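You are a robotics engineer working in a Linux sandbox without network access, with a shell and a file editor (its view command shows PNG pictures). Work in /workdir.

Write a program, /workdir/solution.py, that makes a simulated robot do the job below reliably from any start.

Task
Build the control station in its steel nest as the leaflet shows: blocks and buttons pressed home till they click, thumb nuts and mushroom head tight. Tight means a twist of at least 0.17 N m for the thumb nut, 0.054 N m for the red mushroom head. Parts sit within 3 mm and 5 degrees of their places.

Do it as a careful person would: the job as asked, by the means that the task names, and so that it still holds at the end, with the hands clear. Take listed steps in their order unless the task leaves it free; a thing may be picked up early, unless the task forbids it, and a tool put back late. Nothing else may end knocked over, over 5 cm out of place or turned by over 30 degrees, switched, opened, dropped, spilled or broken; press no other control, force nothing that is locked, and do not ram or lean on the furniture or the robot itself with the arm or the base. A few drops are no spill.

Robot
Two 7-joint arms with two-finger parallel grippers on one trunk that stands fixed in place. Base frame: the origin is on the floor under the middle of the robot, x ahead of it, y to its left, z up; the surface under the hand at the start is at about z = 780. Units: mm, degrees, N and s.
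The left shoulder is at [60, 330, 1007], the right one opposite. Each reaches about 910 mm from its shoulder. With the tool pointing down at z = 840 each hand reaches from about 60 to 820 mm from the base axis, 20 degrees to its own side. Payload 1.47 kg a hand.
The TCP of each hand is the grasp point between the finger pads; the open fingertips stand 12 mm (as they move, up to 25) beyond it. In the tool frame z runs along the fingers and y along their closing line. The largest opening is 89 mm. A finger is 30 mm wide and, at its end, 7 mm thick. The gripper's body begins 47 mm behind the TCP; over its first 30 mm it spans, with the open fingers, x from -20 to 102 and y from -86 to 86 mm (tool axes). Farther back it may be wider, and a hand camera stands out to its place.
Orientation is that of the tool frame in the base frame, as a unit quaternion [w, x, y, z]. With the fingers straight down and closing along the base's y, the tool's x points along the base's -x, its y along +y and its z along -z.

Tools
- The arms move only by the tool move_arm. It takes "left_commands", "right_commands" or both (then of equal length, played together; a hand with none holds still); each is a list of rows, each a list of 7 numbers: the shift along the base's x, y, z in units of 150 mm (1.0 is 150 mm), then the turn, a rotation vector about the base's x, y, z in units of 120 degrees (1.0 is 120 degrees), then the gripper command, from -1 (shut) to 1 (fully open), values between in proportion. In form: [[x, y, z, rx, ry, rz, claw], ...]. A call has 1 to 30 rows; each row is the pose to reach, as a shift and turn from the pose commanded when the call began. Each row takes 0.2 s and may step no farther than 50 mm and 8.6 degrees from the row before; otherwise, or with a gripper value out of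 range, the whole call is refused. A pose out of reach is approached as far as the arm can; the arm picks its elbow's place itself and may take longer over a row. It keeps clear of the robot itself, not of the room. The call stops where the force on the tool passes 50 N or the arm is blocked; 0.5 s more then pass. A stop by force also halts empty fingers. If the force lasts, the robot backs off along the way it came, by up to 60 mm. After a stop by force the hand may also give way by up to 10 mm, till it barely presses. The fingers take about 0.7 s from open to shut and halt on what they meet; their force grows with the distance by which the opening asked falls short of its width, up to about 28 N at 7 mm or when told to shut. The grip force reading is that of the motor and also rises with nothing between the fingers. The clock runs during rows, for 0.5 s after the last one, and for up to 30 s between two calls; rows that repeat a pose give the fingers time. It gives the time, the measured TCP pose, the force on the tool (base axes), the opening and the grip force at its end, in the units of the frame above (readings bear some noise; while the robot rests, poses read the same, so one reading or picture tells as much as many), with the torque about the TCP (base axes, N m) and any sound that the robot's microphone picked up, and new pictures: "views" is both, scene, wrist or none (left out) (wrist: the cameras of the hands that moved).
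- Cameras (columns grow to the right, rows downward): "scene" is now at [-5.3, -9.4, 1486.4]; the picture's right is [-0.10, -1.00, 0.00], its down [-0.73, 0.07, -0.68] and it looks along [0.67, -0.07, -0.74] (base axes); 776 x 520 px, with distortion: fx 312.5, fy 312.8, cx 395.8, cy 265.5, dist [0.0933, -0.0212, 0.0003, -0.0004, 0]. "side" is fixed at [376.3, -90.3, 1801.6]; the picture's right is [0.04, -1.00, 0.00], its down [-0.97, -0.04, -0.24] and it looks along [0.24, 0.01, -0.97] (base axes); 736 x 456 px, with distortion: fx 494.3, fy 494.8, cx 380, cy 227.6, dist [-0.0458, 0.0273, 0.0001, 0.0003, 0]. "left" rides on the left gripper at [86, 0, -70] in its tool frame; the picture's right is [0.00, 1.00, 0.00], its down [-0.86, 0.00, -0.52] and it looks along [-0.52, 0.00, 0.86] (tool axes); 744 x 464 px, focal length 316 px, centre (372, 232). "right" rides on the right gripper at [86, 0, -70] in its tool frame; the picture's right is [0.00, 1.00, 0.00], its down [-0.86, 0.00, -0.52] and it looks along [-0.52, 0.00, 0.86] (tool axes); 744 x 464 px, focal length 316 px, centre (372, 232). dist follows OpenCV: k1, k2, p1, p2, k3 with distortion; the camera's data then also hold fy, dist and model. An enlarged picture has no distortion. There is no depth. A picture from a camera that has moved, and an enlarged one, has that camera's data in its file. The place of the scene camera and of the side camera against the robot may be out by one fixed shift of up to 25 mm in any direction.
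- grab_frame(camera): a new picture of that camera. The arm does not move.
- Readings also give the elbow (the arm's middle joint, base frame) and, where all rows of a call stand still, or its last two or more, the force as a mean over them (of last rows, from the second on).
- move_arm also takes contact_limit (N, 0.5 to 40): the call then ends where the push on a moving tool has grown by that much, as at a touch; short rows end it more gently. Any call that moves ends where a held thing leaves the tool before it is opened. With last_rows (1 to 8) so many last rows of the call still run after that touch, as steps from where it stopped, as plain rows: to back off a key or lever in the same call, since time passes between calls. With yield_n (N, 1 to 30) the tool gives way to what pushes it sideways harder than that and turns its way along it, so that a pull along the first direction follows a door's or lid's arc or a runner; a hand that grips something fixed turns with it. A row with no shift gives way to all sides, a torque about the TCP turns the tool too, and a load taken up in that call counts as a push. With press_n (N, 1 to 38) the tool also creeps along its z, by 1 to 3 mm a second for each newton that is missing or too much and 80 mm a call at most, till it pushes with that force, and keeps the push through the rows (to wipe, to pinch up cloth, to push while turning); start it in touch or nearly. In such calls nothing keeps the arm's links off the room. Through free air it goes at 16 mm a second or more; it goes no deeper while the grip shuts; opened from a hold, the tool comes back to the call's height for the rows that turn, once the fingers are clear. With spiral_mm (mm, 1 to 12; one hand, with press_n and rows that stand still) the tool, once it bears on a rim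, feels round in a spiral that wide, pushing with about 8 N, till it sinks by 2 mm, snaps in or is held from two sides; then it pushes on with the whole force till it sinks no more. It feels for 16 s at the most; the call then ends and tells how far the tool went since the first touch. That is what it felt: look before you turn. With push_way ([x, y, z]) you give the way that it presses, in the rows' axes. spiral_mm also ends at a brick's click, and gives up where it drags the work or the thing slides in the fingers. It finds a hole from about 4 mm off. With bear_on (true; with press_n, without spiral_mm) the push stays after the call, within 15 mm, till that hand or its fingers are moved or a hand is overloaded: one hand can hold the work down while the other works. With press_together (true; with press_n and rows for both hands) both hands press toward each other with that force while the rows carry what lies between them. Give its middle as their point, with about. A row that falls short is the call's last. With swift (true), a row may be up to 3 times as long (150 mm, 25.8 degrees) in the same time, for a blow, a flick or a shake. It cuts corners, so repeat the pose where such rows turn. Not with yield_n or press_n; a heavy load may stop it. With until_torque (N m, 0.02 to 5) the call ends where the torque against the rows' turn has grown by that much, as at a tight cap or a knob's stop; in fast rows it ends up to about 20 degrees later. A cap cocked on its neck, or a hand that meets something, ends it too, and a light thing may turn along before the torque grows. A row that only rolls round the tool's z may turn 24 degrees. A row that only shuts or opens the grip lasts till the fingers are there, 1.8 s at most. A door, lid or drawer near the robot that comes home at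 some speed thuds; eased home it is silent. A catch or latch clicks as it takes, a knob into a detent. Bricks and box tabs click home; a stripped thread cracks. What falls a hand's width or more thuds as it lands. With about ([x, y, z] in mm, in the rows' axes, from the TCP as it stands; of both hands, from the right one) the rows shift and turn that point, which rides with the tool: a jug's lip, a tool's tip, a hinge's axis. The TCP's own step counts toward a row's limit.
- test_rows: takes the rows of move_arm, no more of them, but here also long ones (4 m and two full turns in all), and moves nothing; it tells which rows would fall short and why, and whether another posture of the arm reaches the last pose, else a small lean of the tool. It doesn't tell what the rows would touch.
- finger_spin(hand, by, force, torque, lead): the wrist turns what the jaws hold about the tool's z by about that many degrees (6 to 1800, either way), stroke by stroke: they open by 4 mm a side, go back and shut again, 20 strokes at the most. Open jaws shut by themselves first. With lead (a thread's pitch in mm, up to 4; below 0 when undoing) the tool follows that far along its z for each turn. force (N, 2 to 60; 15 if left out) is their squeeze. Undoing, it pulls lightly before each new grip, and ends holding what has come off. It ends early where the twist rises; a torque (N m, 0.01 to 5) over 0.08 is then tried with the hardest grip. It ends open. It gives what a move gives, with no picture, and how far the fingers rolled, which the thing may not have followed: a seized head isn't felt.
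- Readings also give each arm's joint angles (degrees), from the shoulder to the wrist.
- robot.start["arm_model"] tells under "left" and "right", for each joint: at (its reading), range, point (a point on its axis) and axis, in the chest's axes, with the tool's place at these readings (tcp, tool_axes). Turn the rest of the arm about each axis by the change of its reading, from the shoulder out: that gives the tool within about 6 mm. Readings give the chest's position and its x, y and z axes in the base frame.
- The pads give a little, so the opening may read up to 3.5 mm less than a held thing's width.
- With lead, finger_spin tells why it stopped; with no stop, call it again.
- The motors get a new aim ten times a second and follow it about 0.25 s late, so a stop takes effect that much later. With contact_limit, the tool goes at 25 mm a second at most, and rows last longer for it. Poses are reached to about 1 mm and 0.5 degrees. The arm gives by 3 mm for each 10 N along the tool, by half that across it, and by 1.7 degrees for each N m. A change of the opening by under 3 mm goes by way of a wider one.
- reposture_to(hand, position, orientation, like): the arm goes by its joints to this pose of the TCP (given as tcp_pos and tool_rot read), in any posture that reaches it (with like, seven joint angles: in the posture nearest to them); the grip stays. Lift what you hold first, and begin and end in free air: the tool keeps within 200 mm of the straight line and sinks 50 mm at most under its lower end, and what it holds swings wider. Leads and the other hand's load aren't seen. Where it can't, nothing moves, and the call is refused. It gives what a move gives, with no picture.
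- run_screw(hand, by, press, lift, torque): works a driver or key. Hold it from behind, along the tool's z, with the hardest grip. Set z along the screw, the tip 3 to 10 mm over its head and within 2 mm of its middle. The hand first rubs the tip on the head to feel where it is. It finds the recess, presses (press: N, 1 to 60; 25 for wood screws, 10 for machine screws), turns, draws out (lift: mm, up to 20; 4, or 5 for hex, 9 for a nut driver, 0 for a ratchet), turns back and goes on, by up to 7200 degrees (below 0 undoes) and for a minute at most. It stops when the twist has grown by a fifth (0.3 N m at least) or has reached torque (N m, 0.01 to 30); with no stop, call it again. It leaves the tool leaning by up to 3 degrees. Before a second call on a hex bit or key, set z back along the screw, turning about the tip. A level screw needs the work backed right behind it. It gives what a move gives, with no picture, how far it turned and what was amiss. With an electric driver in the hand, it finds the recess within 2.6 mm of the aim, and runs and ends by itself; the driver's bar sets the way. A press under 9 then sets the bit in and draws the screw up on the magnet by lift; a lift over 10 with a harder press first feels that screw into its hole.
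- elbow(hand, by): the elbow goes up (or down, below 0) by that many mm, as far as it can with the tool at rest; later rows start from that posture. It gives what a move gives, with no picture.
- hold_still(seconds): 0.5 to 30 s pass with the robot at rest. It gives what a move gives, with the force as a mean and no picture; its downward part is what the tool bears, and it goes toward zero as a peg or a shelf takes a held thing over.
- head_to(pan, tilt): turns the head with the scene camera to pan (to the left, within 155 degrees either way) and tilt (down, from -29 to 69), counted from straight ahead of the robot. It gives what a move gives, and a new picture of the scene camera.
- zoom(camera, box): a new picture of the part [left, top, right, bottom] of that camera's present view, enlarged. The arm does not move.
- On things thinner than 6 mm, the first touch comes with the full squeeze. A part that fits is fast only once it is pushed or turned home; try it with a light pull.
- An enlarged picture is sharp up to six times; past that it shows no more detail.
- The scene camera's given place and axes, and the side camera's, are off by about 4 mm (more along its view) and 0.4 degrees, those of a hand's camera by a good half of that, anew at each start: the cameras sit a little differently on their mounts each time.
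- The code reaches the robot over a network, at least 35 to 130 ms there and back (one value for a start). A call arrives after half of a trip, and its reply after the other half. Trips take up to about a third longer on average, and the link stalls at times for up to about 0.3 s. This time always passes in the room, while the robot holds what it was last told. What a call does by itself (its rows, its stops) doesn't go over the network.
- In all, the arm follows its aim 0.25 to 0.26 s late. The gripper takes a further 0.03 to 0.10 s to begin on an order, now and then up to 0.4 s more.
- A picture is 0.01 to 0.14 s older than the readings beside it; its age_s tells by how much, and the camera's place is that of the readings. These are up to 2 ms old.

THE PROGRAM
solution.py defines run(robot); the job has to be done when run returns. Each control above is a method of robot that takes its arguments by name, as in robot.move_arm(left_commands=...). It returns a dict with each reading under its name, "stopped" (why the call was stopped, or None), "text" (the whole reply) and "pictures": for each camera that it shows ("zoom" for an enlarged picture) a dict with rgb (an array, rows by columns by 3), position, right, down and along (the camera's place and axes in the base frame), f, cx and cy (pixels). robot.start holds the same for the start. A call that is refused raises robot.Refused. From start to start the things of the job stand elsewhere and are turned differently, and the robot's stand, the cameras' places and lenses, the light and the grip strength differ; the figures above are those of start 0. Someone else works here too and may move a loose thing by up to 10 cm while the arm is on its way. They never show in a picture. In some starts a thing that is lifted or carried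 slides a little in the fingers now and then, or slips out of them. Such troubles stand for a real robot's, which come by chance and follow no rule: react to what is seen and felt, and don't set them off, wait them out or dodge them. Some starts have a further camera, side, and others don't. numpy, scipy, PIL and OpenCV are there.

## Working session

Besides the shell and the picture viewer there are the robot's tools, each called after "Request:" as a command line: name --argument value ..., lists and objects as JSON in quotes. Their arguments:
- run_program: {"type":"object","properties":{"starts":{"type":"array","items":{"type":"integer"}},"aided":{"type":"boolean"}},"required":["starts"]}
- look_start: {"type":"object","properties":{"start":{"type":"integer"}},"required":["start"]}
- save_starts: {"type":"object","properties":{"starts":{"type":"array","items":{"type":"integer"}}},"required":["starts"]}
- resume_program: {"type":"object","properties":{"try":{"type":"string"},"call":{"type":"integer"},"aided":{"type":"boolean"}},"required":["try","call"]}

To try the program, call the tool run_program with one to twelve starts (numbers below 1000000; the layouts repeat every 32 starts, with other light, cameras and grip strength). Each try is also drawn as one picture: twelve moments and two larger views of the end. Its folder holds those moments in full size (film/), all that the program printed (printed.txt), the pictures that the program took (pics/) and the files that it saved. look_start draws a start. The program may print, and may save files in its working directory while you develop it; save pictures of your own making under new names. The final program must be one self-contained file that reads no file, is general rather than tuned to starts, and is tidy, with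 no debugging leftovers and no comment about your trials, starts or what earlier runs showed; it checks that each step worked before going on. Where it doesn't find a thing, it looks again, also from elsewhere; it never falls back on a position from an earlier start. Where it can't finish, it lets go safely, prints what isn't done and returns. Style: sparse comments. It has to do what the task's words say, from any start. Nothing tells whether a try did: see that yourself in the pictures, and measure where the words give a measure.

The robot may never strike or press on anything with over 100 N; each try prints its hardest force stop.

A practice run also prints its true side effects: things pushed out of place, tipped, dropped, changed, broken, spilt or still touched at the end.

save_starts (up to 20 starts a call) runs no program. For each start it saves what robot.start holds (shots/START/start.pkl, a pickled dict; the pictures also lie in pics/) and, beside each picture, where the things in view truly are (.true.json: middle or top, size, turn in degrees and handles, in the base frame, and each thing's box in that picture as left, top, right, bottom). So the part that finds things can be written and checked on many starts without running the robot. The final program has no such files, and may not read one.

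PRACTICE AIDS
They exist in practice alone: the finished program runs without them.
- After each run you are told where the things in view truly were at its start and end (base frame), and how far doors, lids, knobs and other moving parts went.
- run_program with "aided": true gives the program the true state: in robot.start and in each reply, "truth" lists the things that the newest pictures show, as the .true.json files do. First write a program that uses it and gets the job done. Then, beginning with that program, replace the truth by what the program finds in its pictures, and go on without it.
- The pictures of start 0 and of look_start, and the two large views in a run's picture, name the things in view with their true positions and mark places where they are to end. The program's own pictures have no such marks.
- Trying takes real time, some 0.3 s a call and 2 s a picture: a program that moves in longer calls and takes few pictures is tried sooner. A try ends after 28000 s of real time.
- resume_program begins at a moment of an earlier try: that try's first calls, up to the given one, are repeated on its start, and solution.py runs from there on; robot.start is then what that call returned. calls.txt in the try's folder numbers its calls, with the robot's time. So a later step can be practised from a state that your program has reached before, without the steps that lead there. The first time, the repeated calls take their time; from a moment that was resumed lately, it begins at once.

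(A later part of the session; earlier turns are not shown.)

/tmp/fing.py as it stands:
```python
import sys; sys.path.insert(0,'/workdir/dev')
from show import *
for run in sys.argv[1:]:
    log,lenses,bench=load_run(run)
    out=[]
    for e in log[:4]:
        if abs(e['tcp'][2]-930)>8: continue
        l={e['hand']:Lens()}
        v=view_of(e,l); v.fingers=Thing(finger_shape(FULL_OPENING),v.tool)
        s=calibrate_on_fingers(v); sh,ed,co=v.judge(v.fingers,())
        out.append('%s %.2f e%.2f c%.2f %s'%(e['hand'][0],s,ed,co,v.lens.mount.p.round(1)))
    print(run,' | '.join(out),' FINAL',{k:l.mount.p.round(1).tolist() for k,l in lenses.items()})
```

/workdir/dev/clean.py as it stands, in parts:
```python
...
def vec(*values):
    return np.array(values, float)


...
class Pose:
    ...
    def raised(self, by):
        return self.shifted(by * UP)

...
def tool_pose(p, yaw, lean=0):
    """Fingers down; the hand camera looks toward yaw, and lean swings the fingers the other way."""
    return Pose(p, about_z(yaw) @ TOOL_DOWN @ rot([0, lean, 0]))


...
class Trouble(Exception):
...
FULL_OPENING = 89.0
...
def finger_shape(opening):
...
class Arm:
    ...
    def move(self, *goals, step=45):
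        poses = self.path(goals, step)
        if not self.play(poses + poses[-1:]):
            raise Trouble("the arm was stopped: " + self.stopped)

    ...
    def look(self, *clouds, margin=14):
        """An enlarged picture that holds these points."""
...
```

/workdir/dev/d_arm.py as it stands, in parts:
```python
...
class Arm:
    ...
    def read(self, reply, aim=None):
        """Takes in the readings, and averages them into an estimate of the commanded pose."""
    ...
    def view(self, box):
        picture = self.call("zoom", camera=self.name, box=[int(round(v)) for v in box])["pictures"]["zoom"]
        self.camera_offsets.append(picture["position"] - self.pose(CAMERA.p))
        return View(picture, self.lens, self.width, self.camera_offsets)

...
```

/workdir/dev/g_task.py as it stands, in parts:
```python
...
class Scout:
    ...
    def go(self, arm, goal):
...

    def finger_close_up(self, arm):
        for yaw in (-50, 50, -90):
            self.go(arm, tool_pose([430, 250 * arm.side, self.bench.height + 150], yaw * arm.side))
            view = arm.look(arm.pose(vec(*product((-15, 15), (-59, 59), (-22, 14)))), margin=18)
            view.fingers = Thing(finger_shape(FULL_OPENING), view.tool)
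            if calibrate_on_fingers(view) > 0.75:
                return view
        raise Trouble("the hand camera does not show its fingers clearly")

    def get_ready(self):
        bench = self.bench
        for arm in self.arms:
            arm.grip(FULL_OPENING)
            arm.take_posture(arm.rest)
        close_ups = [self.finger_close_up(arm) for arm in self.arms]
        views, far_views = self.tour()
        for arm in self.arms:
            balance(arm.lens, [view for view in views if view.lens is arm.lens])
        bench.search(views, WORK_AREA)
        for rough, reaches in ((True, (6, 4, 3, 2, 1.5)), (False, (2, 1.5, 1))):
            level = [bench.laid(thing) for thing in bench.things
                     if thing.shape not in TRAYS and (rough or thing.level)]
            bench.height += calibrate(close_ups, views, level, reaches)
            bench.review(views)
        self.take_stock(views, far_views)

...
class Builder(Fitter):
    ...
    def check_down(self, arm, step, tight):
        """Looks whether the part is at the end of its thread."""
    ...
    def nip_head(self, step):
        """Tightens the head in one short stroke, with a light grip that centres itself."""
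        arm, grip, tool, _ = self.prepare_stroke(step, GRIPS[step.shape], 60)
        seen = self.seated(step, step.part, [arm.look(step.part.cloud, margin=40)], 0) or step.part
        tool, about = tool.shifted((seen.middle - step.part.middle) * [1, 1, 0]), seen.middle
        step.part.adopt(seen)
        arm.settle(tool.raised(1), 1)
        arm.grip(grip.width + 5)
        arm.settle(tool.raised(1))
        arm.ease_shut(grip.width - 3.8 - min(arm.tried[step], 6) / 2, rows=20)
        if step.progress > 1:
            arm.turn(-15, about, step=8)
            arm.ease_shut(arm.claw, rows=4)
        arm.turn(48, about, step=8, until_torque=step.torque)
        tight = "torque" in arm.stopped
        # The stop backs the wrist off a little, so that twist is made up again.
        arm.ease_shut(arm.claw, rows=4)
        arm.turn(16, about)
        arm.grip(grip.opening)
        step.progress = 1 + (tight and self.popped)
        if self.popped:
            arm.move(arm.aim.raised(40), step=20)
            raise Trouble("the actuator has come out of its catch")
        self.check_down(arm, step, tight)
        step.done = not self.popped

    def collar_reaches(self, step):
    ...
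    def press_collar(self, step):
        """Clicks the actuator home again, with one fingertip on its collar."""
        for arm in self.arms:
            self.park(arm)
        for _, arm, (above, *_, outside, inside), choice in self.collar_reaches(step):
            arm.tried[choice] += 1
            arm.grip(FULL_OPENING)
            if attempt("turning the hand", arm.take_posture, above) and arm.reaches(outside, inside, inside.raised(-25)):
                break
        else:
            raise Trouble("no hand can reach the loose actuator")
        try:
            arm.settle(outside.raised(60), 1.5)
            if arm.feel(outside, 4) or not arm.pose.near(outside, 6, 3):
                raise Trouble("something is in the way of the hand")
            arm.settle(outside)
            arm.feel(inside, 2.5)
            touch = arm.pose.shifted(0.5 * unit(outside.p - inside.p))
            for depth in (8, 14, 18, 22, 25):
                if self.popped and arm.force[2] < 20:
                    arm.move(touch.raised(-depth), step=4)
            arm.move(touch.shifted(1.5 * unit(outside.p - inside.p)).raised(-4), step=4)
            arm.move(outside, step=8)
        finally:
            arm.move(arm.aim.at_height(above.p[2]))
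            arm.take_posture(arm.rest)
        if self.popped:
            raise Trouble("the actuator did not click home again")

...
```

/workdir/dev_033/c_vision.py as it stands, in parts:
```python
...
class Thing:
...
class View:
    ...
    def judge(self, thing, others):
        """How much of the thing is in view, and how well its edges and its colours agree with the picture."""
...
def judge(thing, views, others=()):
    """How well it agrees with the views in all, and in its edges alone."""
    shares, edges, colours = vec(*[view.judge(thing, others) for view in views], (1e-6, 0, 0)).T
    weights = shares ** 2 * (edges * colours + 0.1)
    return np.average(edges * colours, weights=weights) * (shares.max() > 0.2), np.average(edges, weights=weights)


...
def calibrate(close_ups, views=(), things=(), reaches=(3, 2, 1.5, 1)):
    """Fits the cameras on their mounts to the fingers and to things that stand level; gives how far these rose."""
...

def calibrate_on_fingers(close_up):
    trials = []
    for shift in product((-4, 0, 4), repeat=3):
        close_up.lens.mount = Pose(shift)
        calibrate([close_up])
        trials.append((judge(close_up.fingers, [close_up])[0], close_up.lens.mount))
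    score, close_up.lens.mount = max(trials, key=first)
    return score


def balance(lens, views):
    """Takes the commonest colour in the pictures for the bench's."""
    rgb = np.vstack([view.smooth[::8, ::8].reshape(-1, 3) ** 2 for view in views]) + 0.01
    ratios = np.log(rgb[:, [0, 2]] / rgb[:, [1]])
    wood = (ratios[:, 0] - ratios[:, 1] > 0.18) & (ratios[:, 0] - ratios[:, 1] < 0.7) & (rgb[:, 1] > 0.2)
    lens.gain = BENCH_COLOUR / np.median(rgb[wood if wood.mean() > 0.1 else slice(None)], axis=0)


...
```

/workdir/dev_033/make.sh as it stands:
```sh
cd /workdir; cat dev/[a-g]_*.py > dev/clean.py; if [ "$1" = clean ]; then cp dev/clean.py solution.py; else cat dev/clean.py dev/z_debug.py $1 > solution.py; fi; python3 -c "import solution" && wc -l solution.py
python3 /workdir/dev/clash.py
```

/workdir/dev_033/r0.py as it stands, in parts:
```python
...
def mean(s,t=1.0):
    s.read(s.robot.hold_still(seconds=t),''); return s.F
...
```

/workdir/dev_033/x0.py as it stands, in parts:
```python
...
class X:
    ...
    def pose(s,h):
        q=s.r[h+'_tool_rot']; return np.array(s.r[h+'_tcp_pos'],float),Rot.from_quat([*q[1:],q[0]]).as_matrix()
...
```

```bash
cd /workdir; python3 - <<'E'
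import re
p='dev/c_vision.py'; s=open(p).read()
old=s[s.index("def calibrate_on_fingers"):s.index("def balance")]
new='''def calibrate_on_fingers(close_ups):
    """Fits a camera's place to its own fingers; gives how well their edges then agree."""
    lens, trials = close_ups[0].lens, []
    for shift in product((-4, 0, 4), (-4, 0, 4), (-8, -4, 0, 4, 8)):
        lens.mount = Pose(shift)
        calibrate(close_ups[-1:])
        trials.append((np.mean([judge(view.fingers, [view]) for view in close_ups], axis=0), lens.mount))
    (_, edge_score), lens.mount = max(trials, key=lambda trial: trial[0][0])
    return edge_score


'''
s=s.replace(old,new); open(p,'w').write(s)
E
sed -n 1,200p dev/d_arm.py; cat dev/e_bench.py
```

```text
# ---------------------------------------------------------------- arms

class Arm:
    def __init__(self, robot, name, sounds):
        self.robot, self.name, self.sounds = robot, name, sounds
        self.side = 1 if name == "left" else -1
        self.shoulder = vec(*robot.start["chest position"]) + (60, 330 * self.side, 0)
        self.rest = tool_pose([330, 430 * self.side, 1090], -90 * self.side)
        self.lens, self.camera_offsets = Lens(), []
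        self.claw, self.held, self.tried = FULL_OPENING, None, Counter()
        self.read(robot.start)

    def call(self, control, **arguments):
        try:
            reply = getattr(self.robot, control)(**arguments)
        except self.robot.Refused as refusal:
            raise Trouble(f"the robot refused: {refusal}") from refusal
        self.sounds += re.findall(r"\b(?:snap|pop)\b", reply["text"])
        return reply

    def read(self, reply, aim=None):
        """Takes in the readings, and averages them into an estimate of the commanded pose."""
        w, x, y, z = reply[self.name + "_tool_rot"]
        self.pose = Pose(reply[self.name + "_tcp_pos"], Rotation.from_quat([x, y, z, w]).as_matrix())
        self.force = vec(*reply[self.name + "_contact_force"])
        self.torque = vec(*reply[self.name + "_wrist_torque"])
        self.elbow = vec(*reply[self.name + "_elbow"])
        self.width = reply[self.name + "_gripper_width"]
        self.twist = self.side * reply[self.name + "_joint angles"][6]
        self.stopped = reply["stopped"] or ""
        if aim is None or self.stopped or not self.pose.near(aim, 3, 1.5):
            self.aim, self.trust = self.pose, 1
            return
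        self.trust = min(self.trust + 1, 4)
        turn = rot(rotvec_of(self.pose.R @ aim.R.T) / self.trust)
        self.aim = Pose(aim.p + (self.pose.p - aim.p) / self.trust, turn @ aim.R)

    @property
    def load(self):
        return Thing(self.held.shape, self.pose @ self.held.pose)

    def posture(self, pose):
        """With the elbow up: the distance from shoulder to wrist, and the wrist's twist and bend."""
        z = pose.R[:, 2]
        out = pose.p - WRIST_BEHIND * z - self.shoulder
        forearm = unit(unit(out) - 0.9 * UP * np.sqrt(max(0, 1 - (np.linalg.norm(out) / 725) ** 2)))
        aside = unit(forearm - (forearm @ z) * z)
        twist = np.degrees(np.arctan2(aside @ pose.R[:, 1], aside @ pose.R[:, 0]))
        return np.linalg.norm(out - WRIST_ASIDE * aside), twist, angle_between(forearm, z)

    def strain(self, pose):
        """Zero for an easy pose, infinite for one out of reach."""
        stretch, twist, bend = self.posture(pose)
        if not 200 < stretch < WRIST_REACH or abs(twist) > MOST_TWIST or bend < 12 or pose.p[0] < 280:
            return np.inf
        return max(0, stretch - 600) / 15 + max(0, abs(twist) - 130) / 20 + abs(twist) / 400 + max(0, 28 - bend) / 6

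    def unwound_yaw(self, pose, twist):
        nominal = twist + 180 + bearing(pose.p - self.shoulder)
        return nominal + wrap(tool_yaw(pose) - nominal)

    def path(self, goals, step=45, turn=8):
        """Poses along straight lines that turn the way the wrist allows."""
        pose, poses = self.aim, []
        yaw = self.unwound_yaw(pose, self.twist)
        for goal in goals:
            if poses and goal.near(pose, 0.1, 0.1):
                continue
            small = goal.near(pose, 100, 20)
            swing = wrap(tool_yaw(goal) - yaw) if small else self.unwound_yaw(goal, self.posture(goal)[1]) - yaw
            tilt = rotvec_of(about_z(-swing) @ goal.R @ pose.R.T)
            count = int(1 + max(np.linalg.norm(goal.p - pose.p) / step, (abs(swing) + np.linalg.norm(tilt)) / turn))
            for t in np.arange(1, count + 1) / count:
                poses.append(Pose(pose.p + t * (goal.p - pose.p), about_z(t * swing) @ rot(t * tilt) @ pose.R))
            pose, yaw = goal, yaw + swing
        return poses

    def send(self, shifts, aim=None, claws=None, **options):
        claws = np.broadcast_to(self.claw if claws is None else claws, len(shifts))
        rows = np.c_[vec(*shifts) / ROW_UNITS, np.clip(2 * claws / FULL_OPENING - 1, -1, 1)]
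        self.read(self.call("move_arm", **{self.name + "_commands": rows.tolist()}, **options), aim)
        if self.held and self.width < 10:
            raise Trouble("it slipped out of the fingers")

    def play(self, poses, **options):
        """Runs the poses as rows; False if the robot stopped on the way."""
        while poses:
            shifts = []
            for pose in poses[:30]:
                turn = rotvec_of(pose.R @ self.aim.R.T)
                if np.linalg.norm(turn) > 150 and shifts:
                    break
                shifts.append((*pose.p - self.aim.p, *turn))
            self.send(shifts, poses[len(shifts) - 1], **options)
            if self.stopped:
                return False
            poses = poses[len(shifts):]
        return True

    def move(self, *goals, step=45):
        poses = self.path(goals, step)
        if not self.play(poses + poses[-1:]):
            raise Trouble("the arm was stopped: " + self.stopped)

    def reaches(self, *goals):
        rows = [[*(vec(*goal.p - self.aim.p, *rotvec_of(goal.R @ self.aim.R.T)) / ROW_UNITS).tolist(), 1] for goal in goals]
        return "every row is in reach" in self.call("test_rows", **{self.name + "_commands": rows})["text"]

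    def settle(self, goal, mm=0.4, tries=3):
        for _ in range(tries):
            self.move(goal, step=20)
            if np.linalg.norm((self.pose.p - goal.p)[:2]) < mm:
                break

    def feel(self, goal, force):
        """Moves till it touches something; True if it did."""
        return not self.play(self.path([goal], 5), contact_limit=force)

    def press(self, force, rows=6, slide=(0, 0)):
        self.send([[*slide, 0, 0, 0, 0]] * rows, press_n=force, push_way=[0, 0, -1])

    def grip(self, opening):
        self.claw = opening
        self.send([[0] * 6] * 2, self.aim)

    def ease_shut(self, opening, rows):
        """Shuts the fingers slowly, while the hand gives way to what they meet."""
        claws, self.claw = np.linspace(self.claw, opening, rows), opening
        self.send([[0] * 6] * rows, claws=claws, yield_n=1)

    def turn(self, degrees, about, step=23.5, **options):
        """Turns clockwise round an upright axis through a point; an upright tool just rolls."""
        rolls = self.aim.tilt > 175
        axis, step, pivot = (self.aim.R[:, 2], step, self.aim.p) if rolls else (-UP, 8, about)
        turns = np.outer(np.linspace(0, degrees, int(np.ceil(abs(degrees) / step)) + 1)[1:], axis)
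        if not rolls:
            options["about"] = (about - self.aim.p).tolist()
        self.send([(0, 0, 0, *turn) for turn in turns], nudged(self.aim, vec(0, 0, 0, *turns[-1]), pivot), **options)

    def take_posture(self, pose):
        x, y, z, w = Rotation.from_matrix(pose.R).as_quat()
        like = [-self.side * bearing(pose.p - self.shoulder), 0, 0, 110, 0, 65, self.side * self.posture(pose)[1]]
        self.read(self.call("reposture_to", hand=self.name, position=pose.p.tolist(),
                            orientation=[float(v) for v in (w, x, y, z)], like=[float(v) for v in like]))

    @property
    def elbow_aside(self):
        wrist = self.pose.p - WRIST_BEHIND * self.pose.R[:, 2]
        return abs((self.elbow - self.shoulder) @ unit(np.cross(UP, wrist - self.shoulder)))

    def lift_elbow(self):
        self.read(self.call("elbow", hand=self.name, by=200), self.aim)

    def view(self, box):
        picture = self.call("zoom", camera=self.name, box=[int(round(v)) for v in box])["pictures"]["zoom"]
        self.camera_offsets.append(picture["position"] - self.pose(CAMERA.p))
        return View(picture, self.lens, self.width, self.camera_offsets)

    def look(self, *clouds, margin=14):
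        """An enlarged picture that holds these points."""
        local = (self.pose @ CAMERA @ self.lens.mount).inverse()(np.vstack(clouds))
        pixels = PICTURE / 2 + FOCAL * local[:, :2] / np.maximum(local[:, 2:], 20)
        low, high = np.clip(pixels.min(0) - margin, 0, PICTURE), np.clip(pixels.max(0) + margin, 0, PICTURE)
        half = PICTURE / 2 * np.clip(((high - low) / PICTURE).max(), 1 / 4, 1)
        middle = np.clip((low + high) / 2, half, PICTURE - half)
        return self.view([*(middle - half), *(middle + half)])


# ---------------------------------------------------------------- the bench

FIXTURES = [NEST, *TRAYS]
PARTS = [BOX, COVER, MUSHROOM, *BLOCKS.values(), *BUTTONS.values(), NUT, NUT, GLAND, GLAND]
WORK_AREA = (280, -600), (880, 680)
CERTAIN, SURE, DOUBTFUL = 0.6, 0.42, 0.28
RIM_WIDTHS = (2.6, 0), (-2.6, 0), (0, 2.6), (0, -2.6)


class Bench:
    """Where the things of the job are, and what else is in the way."""

    def __init__(self):
        self.height = 780.0
        self.fixed, self.loose, self.built, self.refuted = [], [], [], []
        self.clutter, self.bare = np.zeros((0, 3)), np.zeros((0, 3))

    @property
    def things(self):
        return self.fixed + self.loose + self.built

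    def missing(self):
        shapes = FIXTURES + PARTS
        for thing in self.things:
            shapes.remove(thing.shape)
        return shapes

    def placed(self, shape):
        return next(thing for thing in self.fixed + self.built if thing.shape is shape)

    def floor(self, point):
        in_tray = any(thing.shape in TRAYS and thing.covers(point, -2) for thing in self.fixed)
        return self.height + 4 * in_tray

    def around(self, thing):
        return [other for other in self.things if other is not thing
                and np.linalg.norm(other.middle - thing.middle) < other.shape.radius + thing.shape.radius + 50]

    def obstacles(self, without):
        points = np.vstack([self.clutter, *[thing.cloud for thing in self.things if thing not in without]])
        return points[points[:, 2] > self.height + 5.5]

    def laid(self, thing):
        """The thing lying flat on the face that is nearest to the bench."""
        ups = [thing.pose.R @ rest[2] for rest in thing.shape.rests]
        up = max(ups, key=lambda v: v[2])
        pose = nudged(thing.pose, np.r_[0, 0, 0, unit(np.cross(up, UP)) * angle_between(up, UP)], thing.middle)
        floor = self.height if thing.shape in FIXTURES else self.floor(thing.middle)
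        return Thing(thing.shape, pose.raised(floor - pose(thing.shape.cloud)[:, 2].min()))

    def refined(self, thing, views, others, reaches=(3, 2, 1.2)):
        """Fits the thing as it would stand on the bench, or else as it may lean on something."""
        level = fit(self.laid(thing), views, (4, 4, 0.1, 0.1, 0.1, 10), others, reaches)
        if thing.shape in TRAYS:
            slips = [Thing(thing.shape, level.pose @ Pose([x, y, 0])) for x, y in RIM_WIDTHS]
            return best([level] + [fit(slip, views, (2, 2, 0.1, 0.1, 0.1, 1), others, (1.5, 1)) for slip in slips])
        return plainer(level, fit(thing, views, (4, 4, 3, 6, 6, 10), others, reaches))

    def best_turned(self, thing, views):
        shape, others = thing.shape, self.around(thing)
        if shape.large:
            poses = [thing.pose @ Pose(R=about_z(yaw)) for yaw in range(0, 360 // shape.symmetry, 180)]
        else:
            poses = likely_poses(self.laid(thing), views, others)
        return best(self.refined(Thing(shape, pose), views, others, (4, 3, 2, 1.2)) for pose in poses)

    def candidates(self, shape, overhead, rests, floors, count):
        """Fits for the likeliest places, till enough of them are certain."""
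        taken = [thing for thing in self.things if thing.shape not in TRAYS and shape not in TRAYS
                 and (len(floors) == 1 or not thing.shape.large)]
        rough, found = [], []
        for rest, floor in product(rests, floors):
            for pose in overhead.proposals(shape, rest, floor, count, taken):
                thing = Thing(shape, pose)
                rough.append(fit(thing, showing(thing, overhead.views, 8 if shape.large else 4), (6, 6, 3, 1, 1, 10),
                                 self.around(thing), (12, 8, 5, 3, 2) if shape.large else (5, 3, 2)))
        for thing in sorted(rough, key=lambda thing: -thing.score)[:2 if shape.large else 7]:
            certain = [other for other in found if other.score > CERTAIN]
            if len(certain) < self.missing().count(shape) and not any(thing.meets(other) for other in certain):
                found.append(self.best_turned(thing, thing.views))
        return found

    def credible(self, thing):
        if thing.shape not in self.missing() or thing.score < SURE:
            return False
        if thing.score < CERTAIN and any(thing.shape is other.shape and thing.meets(other) for other in self.refuted):
            return False
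        others = [other for other in self.around(thing) if other.shape not in TRAYS]
        return thing.shape.large or not any(thing.meets(other) for other in others)

    def review(self, views):
        """Refits what the views show, and forgets loose parts that are gone from their places."""
        for thing in self.loose + self.fixed * (not self.built):
            others = self.around(thing)
            seen = [view for view in showing(thing, views, 8 if thing.shape.large else 5)
                    if view.outline(thing, others)[2] > 0.6]
            if len(seen) > 1:
                found = self.refined(thing, seen, others)
                if found.score > DOUBTFUL:
                    thing.adopt(found)
                elif thing in self.loose:
                    self.loose.remove(thing)

    def search(self, views, area, fallen=False):
        """Looks in the views for all that is missing; fallen things may lie any way up, and on the work."""
        overhead = Overhead(views, *area)
        floors = [self.height + z for z in ((2, 16, 62) if fallen else (2,))]
        for group in ([NEST, BOX, COVER], TRAYS, PARTS[2:]):
            found = [thing for shape in dict.fromkeys(self.missing()) if shape in group
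                     for thing in self.candidates(shape, overhead, shape.rests if fallen else shape.rests[:1],
                                                  floors, 2 if shape.large else 3 if fallen else 16)]
            for thing in sorted(found, key=lambda thing: -thing.score):
                if self.credible(thing):
                    (self.fixed if thing.shape in FIXTURES else self.loose).append(thing)
        self.tidy()

    def tidy(self):
        """Drops the stereo points that belong to known things."""
        count = len(self.clutter)
        for thing in self.things:
            low = self.clutter[:, 2] < thing.cloud[:, 2].max() + (12 if thing.shape in TRAYS else 50)
            self.clutter = self.clutter[~(low & thing.covers(self.clutter, 13 if thing.shape.large else 8))]
        if len(self.clutter) < count:
            self.clutter = without_strays(self.clutter)

    def heaps(self):
        cells = ((self.clutter[:, :2] + 1000) // 10).astype(int).clip(0, 199)
        taken = np.zeros((200, 200), bool)
        taken[tuple(cells.T)] = True
        labels = ndimage.label(taken, np.ones((3, 3)))[0][tuple(cells.T)]
        return sorted((self.clutter[labels == label] for label in np.unique(labels)), key=len)

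    def map_out(self, views, far_views):
        """Maps the clutter, without the specks that seem to float, and the bare bench."""
        points = np.vstack([solid_points(views, self.height + 15), solid_points(far_views, self.height + 50)])
        self.clutter = without_strays(points[(points[:, 0] < 1000) & (abs(points[:, 1]) < 800)])
        self.tidy()
        solid = [heap for heap in self.heaps() if len(heap) > 30 or heap[:, 2].min() < self.height + 90]
        self.clutter = np.vstack([self.clutter[:0], *solid])
        overhead = Overhead(views, *WORK_AREA)
        room = overhead.CELL * ndimage.distance_transform_edt(overhead.layer(WOOD, self.height) > 0.7)
        self.bare = np.dstack([overhead.grid, room])[::5, ::5].reshape(-1, 3)

    def lumps(self):
        """The middles of the heaps of clutter that could be a small part."""
        return [heap.mean(0) for heap in self.heaps() if len(heap) > 12 and np.ptp(heap, axis=0).max() < 60
                and heap[:, 2].max() < self.height + 55 and heap[:, 0].min() < 820]
```

```bash
cd /workdir; for s in 34 35 39 41 47; do echo == $s; grep "REL\|NIP\|pop\|TROUBLE\|END\|RECLICK\|SPUN" runs/059_start$s/log.txt | cut -c1-150; done
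```

```text
== 34
[ 301 c183] TROUBLE the fingers missed it
[ 814 c509]    REL 22 ator y-165 z832 head z868
[ 829 c515]    > move_arm ['heard: pop']
[ 834 c518] SPUN 0.9 True
[ 836 c519] RECLICK
[ 874 c538] RECLICKED
[ 974 c583]    > move_arm ['heard: pop']
[ 980 c586] SPUN 0.9 True
[ 981 c587] RECLICK
[1009 c602] RECLICKED
[1077 c633] SPUN 1 False
[1079 c634] NIP 1
[1094 c637]    REL 38 ator y161 z832 head z860
[1116 c649]    REL 22 ator y156 z832 head z860
[1116 c649] NIPPED 1 False
[1120 c650] END real 1645 cpu 122 rss 439
== 35
[ 229 c135] TROUBLE it is not where it was
[ 830 c505]    REL 13 ator y-153 z832 head z868
[ 866 c520]    > move_arm ['heard: pop']
[ 872 c523] SPUN 0.9 True
[ 873 c524] RECLICK
[ 904 c540] RECLICKED
[1043 c607] SPUN 1 False
[1045 c608] NIP 1
[1056 c610]    REL 32 ator y-173 z832 head z860
[1074 c622]    REL 13 ator y178 z832 head z860
[1074 c622] NIPPED 1 False
[1082 c624] END real 1637 cpu 135 rss 410
== 39
[ 217 c120] TROUBLE it is not where it was
[ 880 c549]    REL 110 ator y119 z832 head z868
[1038 c624] SPUN 1 False
[1040 c625] NIP 1
[1054 c628]    REL 127 ator y119 z832 head z860
[1071 c639]    REL 111 ator y110 z832 head z860
[1071 c639] NIPPED 1 False
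[1077 c641] END real 1690 cpu 166 rss 410
== 41
[ 170 c99] TROUBLE it slipped out of the fingers
[ 821 c525]    REL 19 ator y45 z832 head z868
[ 981 c603] SPUN 1 False
[ 982 c604] NIP 1
[ 994 c606]    REL 33 ator y45 z832 head z860
[1011 c618]    REL 18 ator y39 z832 head z860
[1011 c618] NIPPED 1 False
[1017 c620] END real 1543 cpu 138 rss 445
== 47
[ 755 c477]    > move_arm ['heard: pop']
[ 757 c480]    REL 173 ator y-19 z833 head z869
[ 757 c480] RECLICK
[ 789 c498] RECLICKED
[ 967 c584] SPUN 1 False
[ 968 c585] NIP 1
[ 980 c587]    REL -171 ator y-22 z832 head z860
[ 997 c599]    REL 172 ator y-28 z832 head z860
[ 997 c599] NIPPED 1 False
[1004 c601] END real 1499 cpu 126 rss 430
```

```bash
cd /workdir; grep -n "def calibrate_on_fingers" -A12 dev/c_vision.py; python3 - <<'E'
p='dev/c_vision.py'; s=open(p).read()
old=s[s.index("def calibrate_on_fingers"):s.index("def balance")]
new='''def calibrate_on_fingers(close_up):
    """Fits a camera's place to its own fingers; gives how well their edges then agree."""
    trials = []
    for shift in product((-4, 0, 4), (-4, 0, 4), (-8, -4, 0, 4, 8)):
        close_up.lens.mount = Pose(shift)
        calibrate([close_up])
        trials.append((*judge(close_up.fingers, [close_up]), close_up.lens.mount))
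    _, edge_score, close_up.lens.mount = max(trials, key=first)
    return edge_score


'''
s=s.replace(old,new); open(p,'w').write(s)
p='dev/g_task.py'; s=open(p).read()
old=s[s.index("    def finger_close_up"):s.index("    def get_ready")]
new='''    def finger_close_up(self, arm):
        """Calibrates the camera on the first picture that shows the fingers clearly, or else on the clearest."""
        tries = []
        for x, yaw in product((430, 520), (-50, 50, -90)):
            self.go(arm, tool_pose([x, 250 * arm.side, self.bench.height + 150], yaw * arm.side))
            view = arm.look(arm.pose(vec(*product((-15, 15), (-59, 59), (-22, 14)))), margin=18)
            view.fingers = Thing(finger_shape(FULL_OPENING), view.tool)
            tries.append((calibrate_on_fingers(view), view, arm.lens.mount))
            if tries[-1][0] > 0.83:
                break
        _, view, arm.lens.mount = max(tries, key=first)
        return view

'''
s=s.replace(old,new)
s=s.replace('''        if self.popped:
            arm.move(arm.aim.raised(40), step=20)
            raise Trouble("the actuator has come out of its catch")
        self.check_down(arm, step, tight)
        step.done = not self.popped
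''','''        if self.popped:
            return arm.move(arm.aim.raised(40), step=20)
        self.check_down(arm, step, tight)
        step.done = not self.popped
''')
s=s.replace('''        """Clicks the actuator home again, with one fingertip on its collar."""
''','''        """Clicks the actuator home again, with one fingertip on its collar."""
        print("stop actuator: it has come out of its catch")
''')
open(p,'w').write(s)
E
sh dev/make.sh; cat dev/lib.py; python3 /tmp/fing.py $(cd runs; ls -d 059* 058* 033* 016*)
```

```text
367:def calibrate_on_fingers(close_ups):
368-    """Fits a camera's place to its own fingers; gives how well their edges then agree."""
369-    lens, trials = close_ups[0].lens, []
370-    for shift in product((-4, 0, 4), (-4, 0, 4), (-8, -4, 0, 4, 8)):
371-        lens.mount = Pose(shift)
372-        calibrate(close_ups[-1:])
373-        trials.append((np.mean([judge(view.fingers, [view]) for view in close_ups], axis=0), lens.mount))
374-    (_, edge_score), lens.mount = max(trials, key=lambda trial: trial[0][0])
375-    return edge_score
376-
377-
378-def balance(lens, views):
379-    """Takes the commonest colour in the pictures for the bench's."""
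2037 solution.py
twice: ['run']
undefined: set()
import pickle,glob,sys,time
for _f in sorted(glob.glob('/workdir/dev/[a-g]_*.py')): exec(compile(open(_f).read(),_f,'exec'))
np.set_printoptions(suppress=True,linewidth=200,precision=2)
from mont import mont
NAMES={'steel nest':NEST,'station box':BOX,'station cover':COVER,'cable gland':GLAND,'thumb nut':NUT,'red mushroom head':MUSHROOM,'green contact block':BLOCKS[GREEN],'blue lamp block':BLOCKS[BLUE],'red contact block':BLOCKS[RED],'green run button':BUTTONS[GREEN],'blue pilot lens':BUTTONS[BLUE],'stop actuator':BUTTONS[RED],'housing tray':TRAYS[0],'button tray':TRAYS[1]}
def true_things(T):
    return [Thing(NAMES[t['name']],upright([*t['centre'][:2],t['foot_top_z'][0]],t['yaw'])) for t in T if t['name'] in NAMES]
def load(f):
    log,T=pickle.load(open(f,'rb')); L={h:Lens() for h in('left','right')}; V=[]
    off={h:np.median([p['position']-Pose(p['tcp'],p['R'])(CAMERA.p) for p in log if p['hand']==h],0) for h in L}
    for p in log:
        v=View(p,L[p['hand']],p['w'],[off[p['hand']]]); v.tag=p['tag']; v.hand=p['hand']; v.w=p['w']; V.append(v)
    return V,true_things(T),L
LOGS=sorted(glob.glob('/workdir/runs/01[01]*/log.pkl'))
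def draw(v,things,k=1,img=None,others=(),col=(255,0,255)):
    img=cv2.resize(v.rgb[...,::-1],None,fx=k,fy=k,interpolation=cv2.INTER_CUBIC) if img is None else img
    for t in things:
        P=v.outline(t,[o for o in others if o is not t])[0]
        for u in v.project(t.pose(P)): cv2.circle(img,tuple(((u+.5)*k*16-8).astype(int)),18,col,-1,cv2.LINE_AA,4)
    return img
def truth_of(shape,pose,T):
    c=pose(shape.middle); tt=[t for t in T if NAMES.get(t['name']) is shape]
    if not tt: return 'no truth'
    t=min(tt,key=lambda t:np.linalg.norm(c-t['centre']))
    return 'err xy %s foot %.1f yaw %.1f tilt %.1f/%s'%((c-t['centre'])[:2].round(1),pose(shape.cloud)[:,2].min()-t['foot_top_z'][0],wrap(pose.yaw-t['yaw'],360/shape.symmetry) if shape.symmetry else 0,pose.tilt,t.get('tilt'))
016_start0 l 0.92 e0.92 c0.96 [-2.5 -2.2 -1.3] | r 0.95 e0.95 c0.99 [-1.8  1.6  2.5]  FINAL {'left': [-1.8, -2.1, -1.5], 'right': [-1.8, 1.3, 2.6]}
016_start1 l 0.93 e0.93 c0.97 [1.  2.2 2.3] | r 0.91 e0.91 c0.98 [ 1.  -1.  -0.1]  FINAL {'left': [1.1, 1.6, 2.8], 'right': [0.7, -1.1, -0.0]}
016_start10 l 0.95 e0.95 c0.96 [-0.1  2.9 -3. ] | r 0.91 e0.91 c0.99 [ 0.9  1.2 -2.8]  FINAL {'left': [-0.0, 3.0, -2.9], 'right': [0.8, 1.2, -3.0]}Traceback (most recent call last):
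  File "/tmp/fing.py", line 4, in <module>
    log,lenses,bench=load_run(run)
                     ~~~~~~~~^^^^^
  File "/workdir/dev/show.py", line 8, in load_run
    log,mounts,bench=pickle.load(open(d+'/views.pkl','rb'))[:3]
                                 ~~~~^^^^^^^^^^^^^^^^^^^^^
FileNotFoundError: [Errno 2] No such file or directory: '/workdir/runs/016_start11/views.pkl'
```

```bash
cd /workdir; nproc; python3 /tmp/fing.py $(cd runs; ls -d 059* 058* 033*) 2>&1 | cut -c1-170
```

```text
2
033_start10 l 0.94 e0.94 c0.96 [ 0.   2.9 -3.1] | r 0.90 e0.90 c0.99 [ 0.8  1.2 -2.8]  FINAL {'left': [-0.1, 2.9, -2.9], 'right': [0.6, 1.0, -2.7]}
033_start11 l 0.95 e0.95 c0.98 [-0.8  0.7 -0.1] | r 0.94 e0.94 c0.98 [-2.2  0.2  2.5]  FINAL {'left': [-0.5, 0.2, 0.1], 'right': [-1.7, -0.2, 2.7]}
033_start12 l 0.97 e0.97 c0.98 [0.  3.1 4.2] | r 0.92 e0.92 c0.98 [ 0.  -1.5  0.2]  FINAL {'left': [0.1, 2.8, 4.3], 'right': [-0.1, -2.0, 0.4]}
033_start8 l 0.95 e0.95 c0.94 [ 1.6 -1.2 -4.9] | r 0.95 e0.95 c0.80 [ 0.1  1.3 -1.2]  FINAL {'left': [1.5, -1.1, -5.1], 'right': [0.5, 1.5, -0.9]}
058_start0 l 0.92 e0.92 c0.96 [-2.5 -2.2 -1.3] | r 0.95 e0.95 c0.99 [-1.7  1.7  2.5]  FINAL {'left': [-1.8, -2.3, -1.5], 'right': [-1.8, 1.3, 2.5]}
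058_start13 l 0.90 e0.90 c0.95 [0.5 3.1 1.7] | r 0.90 e0.90 c0.98 [-1.7 -0.8 -1.1]  FINAL {'left': [0.3, 3.0, 2.0], 'right': [-1.7, -0.7, -1.1]}
058_start5 l 0.93 e0.93 c0.95 [ 0.7  1.  -4.6] | r 0.94 e0.94 c0.95 [-0.   1.9 -1.7]  FINAL {'left': [0.9, 1.0, -4.3], 'right': [0.2, 1.6, -1.2]}
058_start9 l 0.96 e0.96 c1.00 [-1.7 -0.   1.1] | r 0.94 e0.94 c1.00 [-0.2 -1.5 -0. ]  FINAL {'left': [-2.1, -0.0, 1.3], 'right': [-0.0, -1.5, 0.3]}
059_start32 l 0.93 e0.93 c0.76 [-0.1 -2.2 -7.4] | l 0.94 e0.94 c0.73 [-0.  -2.2 -7.4] | l 0.94 e0.94 c0.68 [-0.1 -2.2 -7.4]  FINAL {'left': [-0.1, -2.2, -7.4], 'right': [
059_start34 l 0.89 e0.89 c0.99 [ 3.1 -0.7 -0.9] | r 0.90 e0.90 c0.92 [ 0.8  1.  -3.2]  FINAL {'left': [3.2, -1.3, -0.6], 'right': [1.2, 0.5, -3.0]}
059_start35 l 0.94 e0.94 c0.99 [0.3 0.3 0.1] | r 0.91 e0.91 c0.98 [ 1.7  1.6 -2.9]  FINAL {'left': [0.2, 0.1, 0.3], 'right': [1.7, 2.2, -2.8]}
059_start39 l 0.94 e0.94 c0.98 [ 3.2  0.8 -2.2] | r 0.91 e0.91 c1.00 [ 0.6 -0.9 -4.8]  FINAL {'left': [3.5, 0.7, -2.1], 'right': [1.5, -1.1, -4.6]}
059_start41 l 0.96 e0.96 c0.99 [-1.7  0.4  1.2] | r 0.95 e0.95 c1.00 [1.4 1.  0.4]  FINAL {'left': [-1.3, 0.2, 1.1], 'right': [1.3, 0.5, 1.1]}
059_start47 l 0.93 e0.93 c0.97 [-0.1  0.3  1.4] | r 0.94 e0.94 c0.98 [-1.8  0.6  3.2]  FINAL {'left': [-0.1, 0.3, 1.7], 'right': [-2.3, -0.4, 3.8]}
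```

Request:
run_program --starts '[32,33,36,37,38,40]' --aided true

```text
start 32: the program ran to its end; ended at 1321 s after 714 calls; force stops 0; side effects: none; picture: runs/060_start32/film.png
truly, at the start (base frame, mm): steel nest middle [690.0, -20.0, 789.0], turned -91.0 degrees; station box middle [578.0, 258.0, 817.0], turned -86.0 degrees; cable gland middle [734.0, 328.0, 794.0], turned -86.0 degrees; cable gland middle [543.0, -26.0, 790.0], turned 5.0 degrees; station cover middle [668.0, 264.0, 795.0], turned -86.0 degrees; green contact block middle [624.0, -319.0, 801.0], turned -85.0 degrees; blue lamp block middle [736.0, -412.0, 801.0], turned -179.0 degrees; red contact block middle [692.0, -241.0, 801.0], turned 78.0 degrees; thumb nut middle [680.0, -181.0, 792.0], turned 32.0 degrees; thumb nut middle [554.0, -70.0, 788.0], turned -83.0 degrees; green run button middle [563.0, -413.0, 797.0], turned 159.0 degrees; blue pilot lens middle [832.0, -234.0, 794.0], turned 57.0 degrees; stop actuator middle [749.0, -210.0, 803.0], turned -109.0 degrees; red mushroom head middle [731.0, -358.0, 795.0], turned 179.0 degrees; yellow wooden block middle [525.0, -589.0, 802.0], turned -3.0 degrees; orange wooden block middle [535.0, -520.0, 802.0], turned -14.0 degrees
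truly, at the end (base frame, mm): steel nest middle [690.0, -20.0, 789.0], turned -91.0 degrees; station box middle [690.0, -19.0, 823.0], turned -92.0 degrees; cable gland middle [693.0, 86.0, 810.0], turned 88.0 degrees; cable gland middle [688.0, -124.0, 810.0], turned -92.0 degrees; station cover middle [690.0, -20.0, 831.0], turned -91.0 degrees; green contact block middle [691.0, 23.0, 812.0], turned -92.0 degrees; blue lamp block middle [690.0, -19.0, 812.0], turned -92.0 degrees; red contact block middle [689.0, -61.0, 812.0], turned 88.0 degrees; thumb nut middle [688.0, -99.0, 850.0], turned -66.0 degrees; thumb nut middle [692.0, 61.0, 850.0], turned -74.0 degrees; green run button middle [691.0, 22.0, 845.0], turned -23.0 degrees; blue pilot lens middle [690.0, -20.0, 847.0], turned 115.0 degrees; stop actuator middle [689.0, -62.0, 851.0], turned -73.0 degrees; red mushroom head middle [689.0, -62.0, 871.0], turned -161.0 degrees; orange wooden block middle [535.0, -520.0, 802.0], turned -14.0 degrees; yellow wooden block middle [525.0, -589.0, 802.0], turned -3.0 degrees
gland: it does not go home
gland: it needs another grip
stop actuator: it has come out of its catch
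The control station is built.

start 33: the program ran to its end; ended at 1008 s after 586 calls; force stops 0; side effects: none; picture: runs/060_start33/film.png
truly, at the start (base frame, mm): steel nest middle [572.0, 29.0, 789.0], turned -88.0 degrees; station box middle [490.0, 315.0, 817.0], turned -90.0 degrees; cable gland middle [562.0, 439.0, 794.0], turned -11.0 degrees; cable gland middle [724.0, 200.0, 790.0], turned -2.0 degrees; station cover middle [580.0, 315.0, 795.0], turned -90.0 degrees; green contact block middle [468.0, -43.0, 797.0], turned 162.0 degrees; blue lamp block middle [536.0, -375.0, 801.0], turned -11.0 degrees; red contact block middle [747.0, -40.0, 797.0], turned 133.0 degrees; thumb nut middle [473.0, 11.0, 788.0], turned 26.0 degrees; thumb nut middle [730.0, -190.0, 788.0], turned 46.0 degrees; green run button middle [512.0, -202.0, 797.0], turned 0.0 degrees; blue pilot lens middle [695.0, -132.0, 794.0], turned 98.0 degrees; stop actuator middle [655.0, -277.0, 803.0], turned -9.0 degrees; red mushroom head middle [621.0, -373.0, 796.0], turned -123.0 degrees; button tray middle [558.0, -255.0, 787.0], turned -90.0 degrees; housing tray middle [558.0, 315.0, 787.0], turned -90.0 degrees
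truly, at the end (base frame, mm): steel nest middle [572.0, 29.0, 789.0], turned -88.0 degrees; station box middle [572.0, 30.0, 823.0], turned -88.0 degrees; cable gland middle [576.0, -75.0, 810.0], turned -88.0 degrees; cable gland middle [568.0, 134.0, 810.0], turned 91.0 degrees; station cover middle [572.0, 29.0, 831.0], turned -88.0 degrees; green contact block middle [570.0, 72.0, 812.0], turned 92.0 degrees; blue lamp block middle [572.0, 30.0, 812.0], turned -88.0 degrees; red contact block middle [573.0, -12.0, 812.0], turned 93.0 degrees; thumb nut middle [569.0, 110.0, 850.0], turned 20.0 degrees; thumb nut middle [575.0, -50.0, 850.0], turned 13.0 degrees; green run button middle [571.0, 71.0, 845.0], turned 48.0 degrees; blue pilot lens middle [572.0, 29.0, 847.0], turned 160.0 degrees; stop actuator middle [574.0, -13.0, 851.0], turned 48.0 degrees; red mushroom head middle [574.0, -13.0, 871.0], turned -5.0 degrees; orange wooden block middle [427.0, -475.0, 802.0], turned -3.0 degrees; yellow wooden block middle [430.0, -545.0, 802.0], turned 8.0 degrees
The control station is built.

start 36: the program ran to its end; ended at 1022 s after 615 calls; force stops 0; side effects: none; picture: runs/060_start36/film.png
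truly, at the start (base frame, mm): steel nest middle [443.0, 27.0, 789.0], turned -81.0 degrees; station box middle [489.0, 307.0, 817.0], turned -88.0 degrees; cable gland middle [643.0, 439.0, 794.0], turned -1.0 degrees; cable gland middle [543.0, 14.0, 790.0], turned -156.0 degrees; station cover middle [579.0, 311.0, 795.0], turned -88.0 degrees; green contact block middle [735.0, -170.0, 797.0], turned -146.0 degrees; blue lamp block middle [642.0, -332.0, 801.0], turned -44.0 degrees; red contact block middle [729.0, -75.0, 797.0], turned -179.0 degrees; thumb nut middle [665.0, -61.0, 788.0], turned 12.0 degrees; thumb nut middle [658.0, -3.0, 788.0], turned -58.0 degrees; green run button middle [661.0, -196.0, 797.0], turned -144.0 degrees; blue pilot lens middle [716.0, -10.0, 795.0], turned -101.0 degrees; stop actuator middle [540.0, -178.0, 803.0], turned -94.0 degrees; red mushroom head middle [605.0, -200.0, 795.0], turned 99.0 degrees; button tray middle [558.0, -255.0, 787.0], turned -90.0 degrees; housing tray middle [557.0, 310.0, 787.0], turned -88.0 degrees
truly, at the end (base frame, mm): steel nest middle [443.0, 27.0, 789.0], turned -81.0 degrees; station box middle [443.0, 28.0, 823.0], turned -81.0 degrees; cable gland middle [428.0, 131.0, 810.0], turned 99.0 degrees; cable gland middle [459.0, -75.0, 810.0], turned -82.0 degrees; station cover middle [443.0, 28.0, 831.0], turned -82.0 degrees; green contact block middle [437.0, 69.0, 812.0], turned -82.0 degrees; blue lamp block middle [443.0, 28.0, 812.0], turned -82.0 degrees; red contact block middle [449.0, -14.0, 812.0], turned 99.0 degrees; thumb nut middle [431.0, 107.0, 850.0], turned 23.0 degrees; thumb nut middle [455.0, -51.0, 850.0], turned -73.0 degrees; green run button middle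 [437.0, 70.0, 845.0], turned -91.0 degrees; blue pilot lens middle [443.0, 28.0, 847.0], turned -62.0 degrees; stop actuator middle [450.0, -13.0, 851.0], turned -52.0 degrees; red mushroom head middle [450.0, -13.0, 871.0], turned 111.0 degrees; orange wooden block middle [474.0, -482.0, 802.0], turned -13.0 degrees; yellow wooden block middle [465.0, -551.0, 802.0], turned -2.0 degrees
stop actuator: it has come out of its catch
The control station is built.

start 37: the program ran to its end; ended at 1089 s after 614 calls; force stops 0; side effects: none; picture: runs/060_start37/film.png
truly, at the start (base frame, mm): steel nest middle [650.0, -30.0, 789.0], turned -89.0 degrees; station box middle [524.0, 261.0, 817.0], turned -85.0 degrees; cable gland middle [685.0, 159.0, 794.0], turned -135.0 degrees; cable gland middle [786.0, 257.0, 790.0], turned -57.0 degrees; station cover middle [614.0, 268.0, 795.0], turned -85.0 degrees; green contact block middle [539.0, 7.0, 797.0], turned 141.0 degrees; blue lamp block middle [566.0, -416.0, 801.0], turned -115.0 degrees; red contact block middle [648.0, -220.0, 801.0], turned -11.0 degrees; thumb nut middle [514.0, -80.0, 788.0], turned 160.0 degrees; thumb nut middle [474.0, -316.0, 788.0], turned 88.0 degrees; green run button middle [516.0, -423.0, 797.0], turned 18.0 degrees; blue pilot lens middle [782.0, -93.0, 794.0], turned -177.0 degrees; stop actuator middle [771.0, -240.0, 799.0], turned 44.0 degrees; red mushroom head middle [707.0, -279.0, 796.0], turned 137.0 degrees; housing tray middle [592.0, 266.0, 787.0], turned -85.0 degrees; button tray middle [608.0, -305.0, 787.0], turned -90.0 degrees
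truly, at the end (base frame, mm): steel nest middle [650.0, -30.0, 789.0], turned -89.0 degrees; station box middle [650.0, -30.0, 823.0], turned -89.0 degrees; cable gland middle [653.0, -134.0, 810.0], turned -89.0 degrees; cable gland middle [648.0, 75.0, 810.0], turned 91.0 degrees; station cover middle [650.0, -30.0, 831.0], turned -89.0 degrees; green contact block middle [649.0, 12.0, 812.0], turned 91.0 degrees; blue lamp block middle [650.0, -30.0, 812.0], turned -89.0 degrees; red contact block middle [651.0, -72.0, 812.0], turned -89.0 degrees; thumb nut middle [648.0, 50.0, 850.0], turned 154.0 degrees; thumb nut middle [652.0, -110.0, 850.0], turned 83.0 degrees; green run button middle [649.0, 12.0, 845.0], turned 94.0 degrees; blue pilot lens middle [650.0, -30.0, 847.0], turned -101.0 degrees; stop actuator middle [651.0, -72.0, 851.0], turned 72.0 degrees; red mushroom head middle [651.0, -72.0, 871.0], turned 119.0 degrees; orange wooden block middle [492.0, -546.0, 802.0], turned -6.0 degrees; yellow wooden block middle [492.0, -616.0, 802.0], turned 5.0 degrees
stop actuator: it has come out of its catch
The control station is built.

start 38: the program ran to its end; ended at 1292 s after 800 calls; force stops 0; side effects: none; picture: runs/060_start38/film.png
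truly, at the start (base frame, mm): steel nest middle [563.0, 130.0, 789.0], turned -90.0 degrees; station box middle [498.0, 414.0, 817.0], turned -93.0 degrees; cable gland middle [656.0, 417.0, 794.0], turned -106.0 degrees; cable gland middle [413.0, 163.0, 790.0], turned 52.0 degrees; station cover middle [588.0, 409.0, 795.0], turned -93.0 degrees; green contact block middle [517.0, -160.0, 801.0], turned 82.0 degrees; blue lamp block middle [564.0, -268.0, 801.0], turned -174.0 degrees; red contact block middle [463.0, -114.0, 801.0], turned -49.0 degrees; thumb nut middle [698.0, 64.0, 788.0], turned 108.0 degrees; thumb nut middle [414.0, -78.0, 788.0], turned 86.0 degrees; green run button middle [542.0, -116.0, 797.0], turned -92.0 degrees; blue pilot lens middle [657.0, 146.0, 794.0], turned -34.0 degrees; stop actuator middle [633.0, -117.0, 803.0], turned -79.0 degrees; red mushroom head middle [652.0, -181.0, 795.0], turned 9.0 degrees; orange wooden block middle [446.0, -359.0, 802.0], turned -13.0 degrees; housing tray middle [566.0, 410.0, 787.0], turned -93.0 degrees
truly, at the end (base frame, mm): steel nest middle [563.0, 130.0, 789.0], turned -90.0 degrees; station box middle [564.0, 130.0, 823.0], turned -90.0 degrees; cable gland middle [564.0, 234.0, 810.0], turned 90.0 degrees; cable gland middle [564.0, 25.0, 810.0], turned -90.0 degrees; station cover middle [564.0, 129.0, 831.0], turned -90.0 degrees; green contact block middle [564.0, 172.0, 812.0], turned 90.0 degrees; blue lamp block middle [564.0, 130.0, 812.0], turned 90.0 degrees; red contact block middle [564.0, 88.0, 812.0], turned -90.0 degrees; thumb nut middle [564.0, 50.0, 850.0], turned 91.0 degrees; thumb nut middle [564.0, 210.0, 850.0], turned 66.0 degrees; green run button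 middle [564.0, 171.0, 845.0], turned -107.0 degrees; blue pilot lens middle [564.0, 129.0, 847.0], turned -80.0 degrees; stop actuator middle [564.0, 87.0, 851.0], turned -40.0 degrees; red mushroom head middle [564.0, 87.0, 871.0], turned 49.0 degrees; yellow wooden block middle [437.0, -428.0, 802.0], turned -2.0 degrees; orange wooden block middle [446.0, -359.0, 802.0], turned -13.0 degrees
mushroom head: it sits badly in the fingers
mushroom head: it slipped out of the fingers
mushroom head: it sits badly in the fingers
mushroom head: it slipped out of the fingers
The control station is built.

start 40: the program ran to its end; ended at 1178 s after 684 calls; force stops 0; side effects: none; picture: runs/060_start40/film.png
truly, at the start (base frame, mm): steel nest middle [555.0, 143.0, 789.0], turned -16.0 degrees; station box middle [490.0, 465.0, 817.0], turned -90.0 degrees; cable gland middle [650.0, 525.0, 794.0], turned -90.0 degrees; cable gland middle [764.0, 428.0, 790.0], turned -2.0 degrees; station cover middle [580.0, 465.0, 795.0], turned -90.0 degrees; green contact block middle [426.0, 26.0, 797.0], turned 95.0 degrees; blue lamp block middle [606.0, -43.0, 801.0], turned -11.0 degrees; red contact block middle [742.0, 33.0, 797.0], turned 165.0 degrees; thumb nut middle [516.0, 277.0, 788.0], turned 108.0 degrees; thumb nut middle [741.0, -19.0, 788.0], turned -62.0 degrees; green run button middle [539.0, -222.0, 797.0], turned 104.0 degrees; blue pilot lens middle [558.0, -105.0, 798.0], turned 0.0 degrees; stop actuator middle [658.0, -84.0, 803.0], turned -37.0 degrees; red mushroom head middle [489.0, -30.0, 795.0], turned 11.0 degrees; button tray middle [558.0, -105.0, 787.0], turned -90.0 degrees; orange wooden block middle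 [452.0, -329.0, 802.0], turned -7.0 degrees
truly, at the end (base frame, mm): steel nest middle [555.0, 143.0, 789.0], turned -16.0 degrees; station box middle [556.0, 143.0, 823.0], turned -16.0 degrees; cable gland middle [656.0, 114.0, 810.0], turned -16.0 degrees; cable gland middle [455.0, 173.0, 810.0], turned 164.0 degrees; station cover middle [557.0, 144.0, 831.0], turned -16.0 degrees; green contact block middle [516.0, 155.0, 812.0], turned 163.0 degrees; blue lamp block middle [556.0, 143.0, 812.0], turned -16.0 degrees; red contact block middle [596.0, 132.0, 812.0], turned 163.0 degrees; thumb nut middle [479.0, 166.0, 850.0], turned 68.0 degrees; thumb nut middle [633.0, 121.0, 850.0], turned -72.0 degrees; green run button middle [516.0, 155.0, 845.0], turned 26.0 degrees; blue pilot lens middle [557.0, 144.0, 847.0], turned 29.0 degrees; stop actuator middle [597.0, 132.0, 851.0], turned -45.0 degrees; red mushroom head middle [597.0, 132.0, 871.0], turned 34.0 degrees; yellow wooden block middle [450.0, -399.0, 802.0], turned 4.0 degrees; orange wooden block middle [452.0, -329.0, 802.0], turned -7.0 degrees
truly, parts that move: green test key slides from 0 (shut) to 2 (open) mm: -0 at the start, -0 to -0 on the way, -0 at the end; rear probe pin slides from 0 (shut) to 2 (open) mm: -0 at the start, -0 to -0 on the way, -0 at the end; tester power switch turns from -18 (shut) to 18 (open) degrees: -18 at the start, -18 to -18 on the way, -18 at the end
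blue lamp block: it is not where it was
The control station is built.
```

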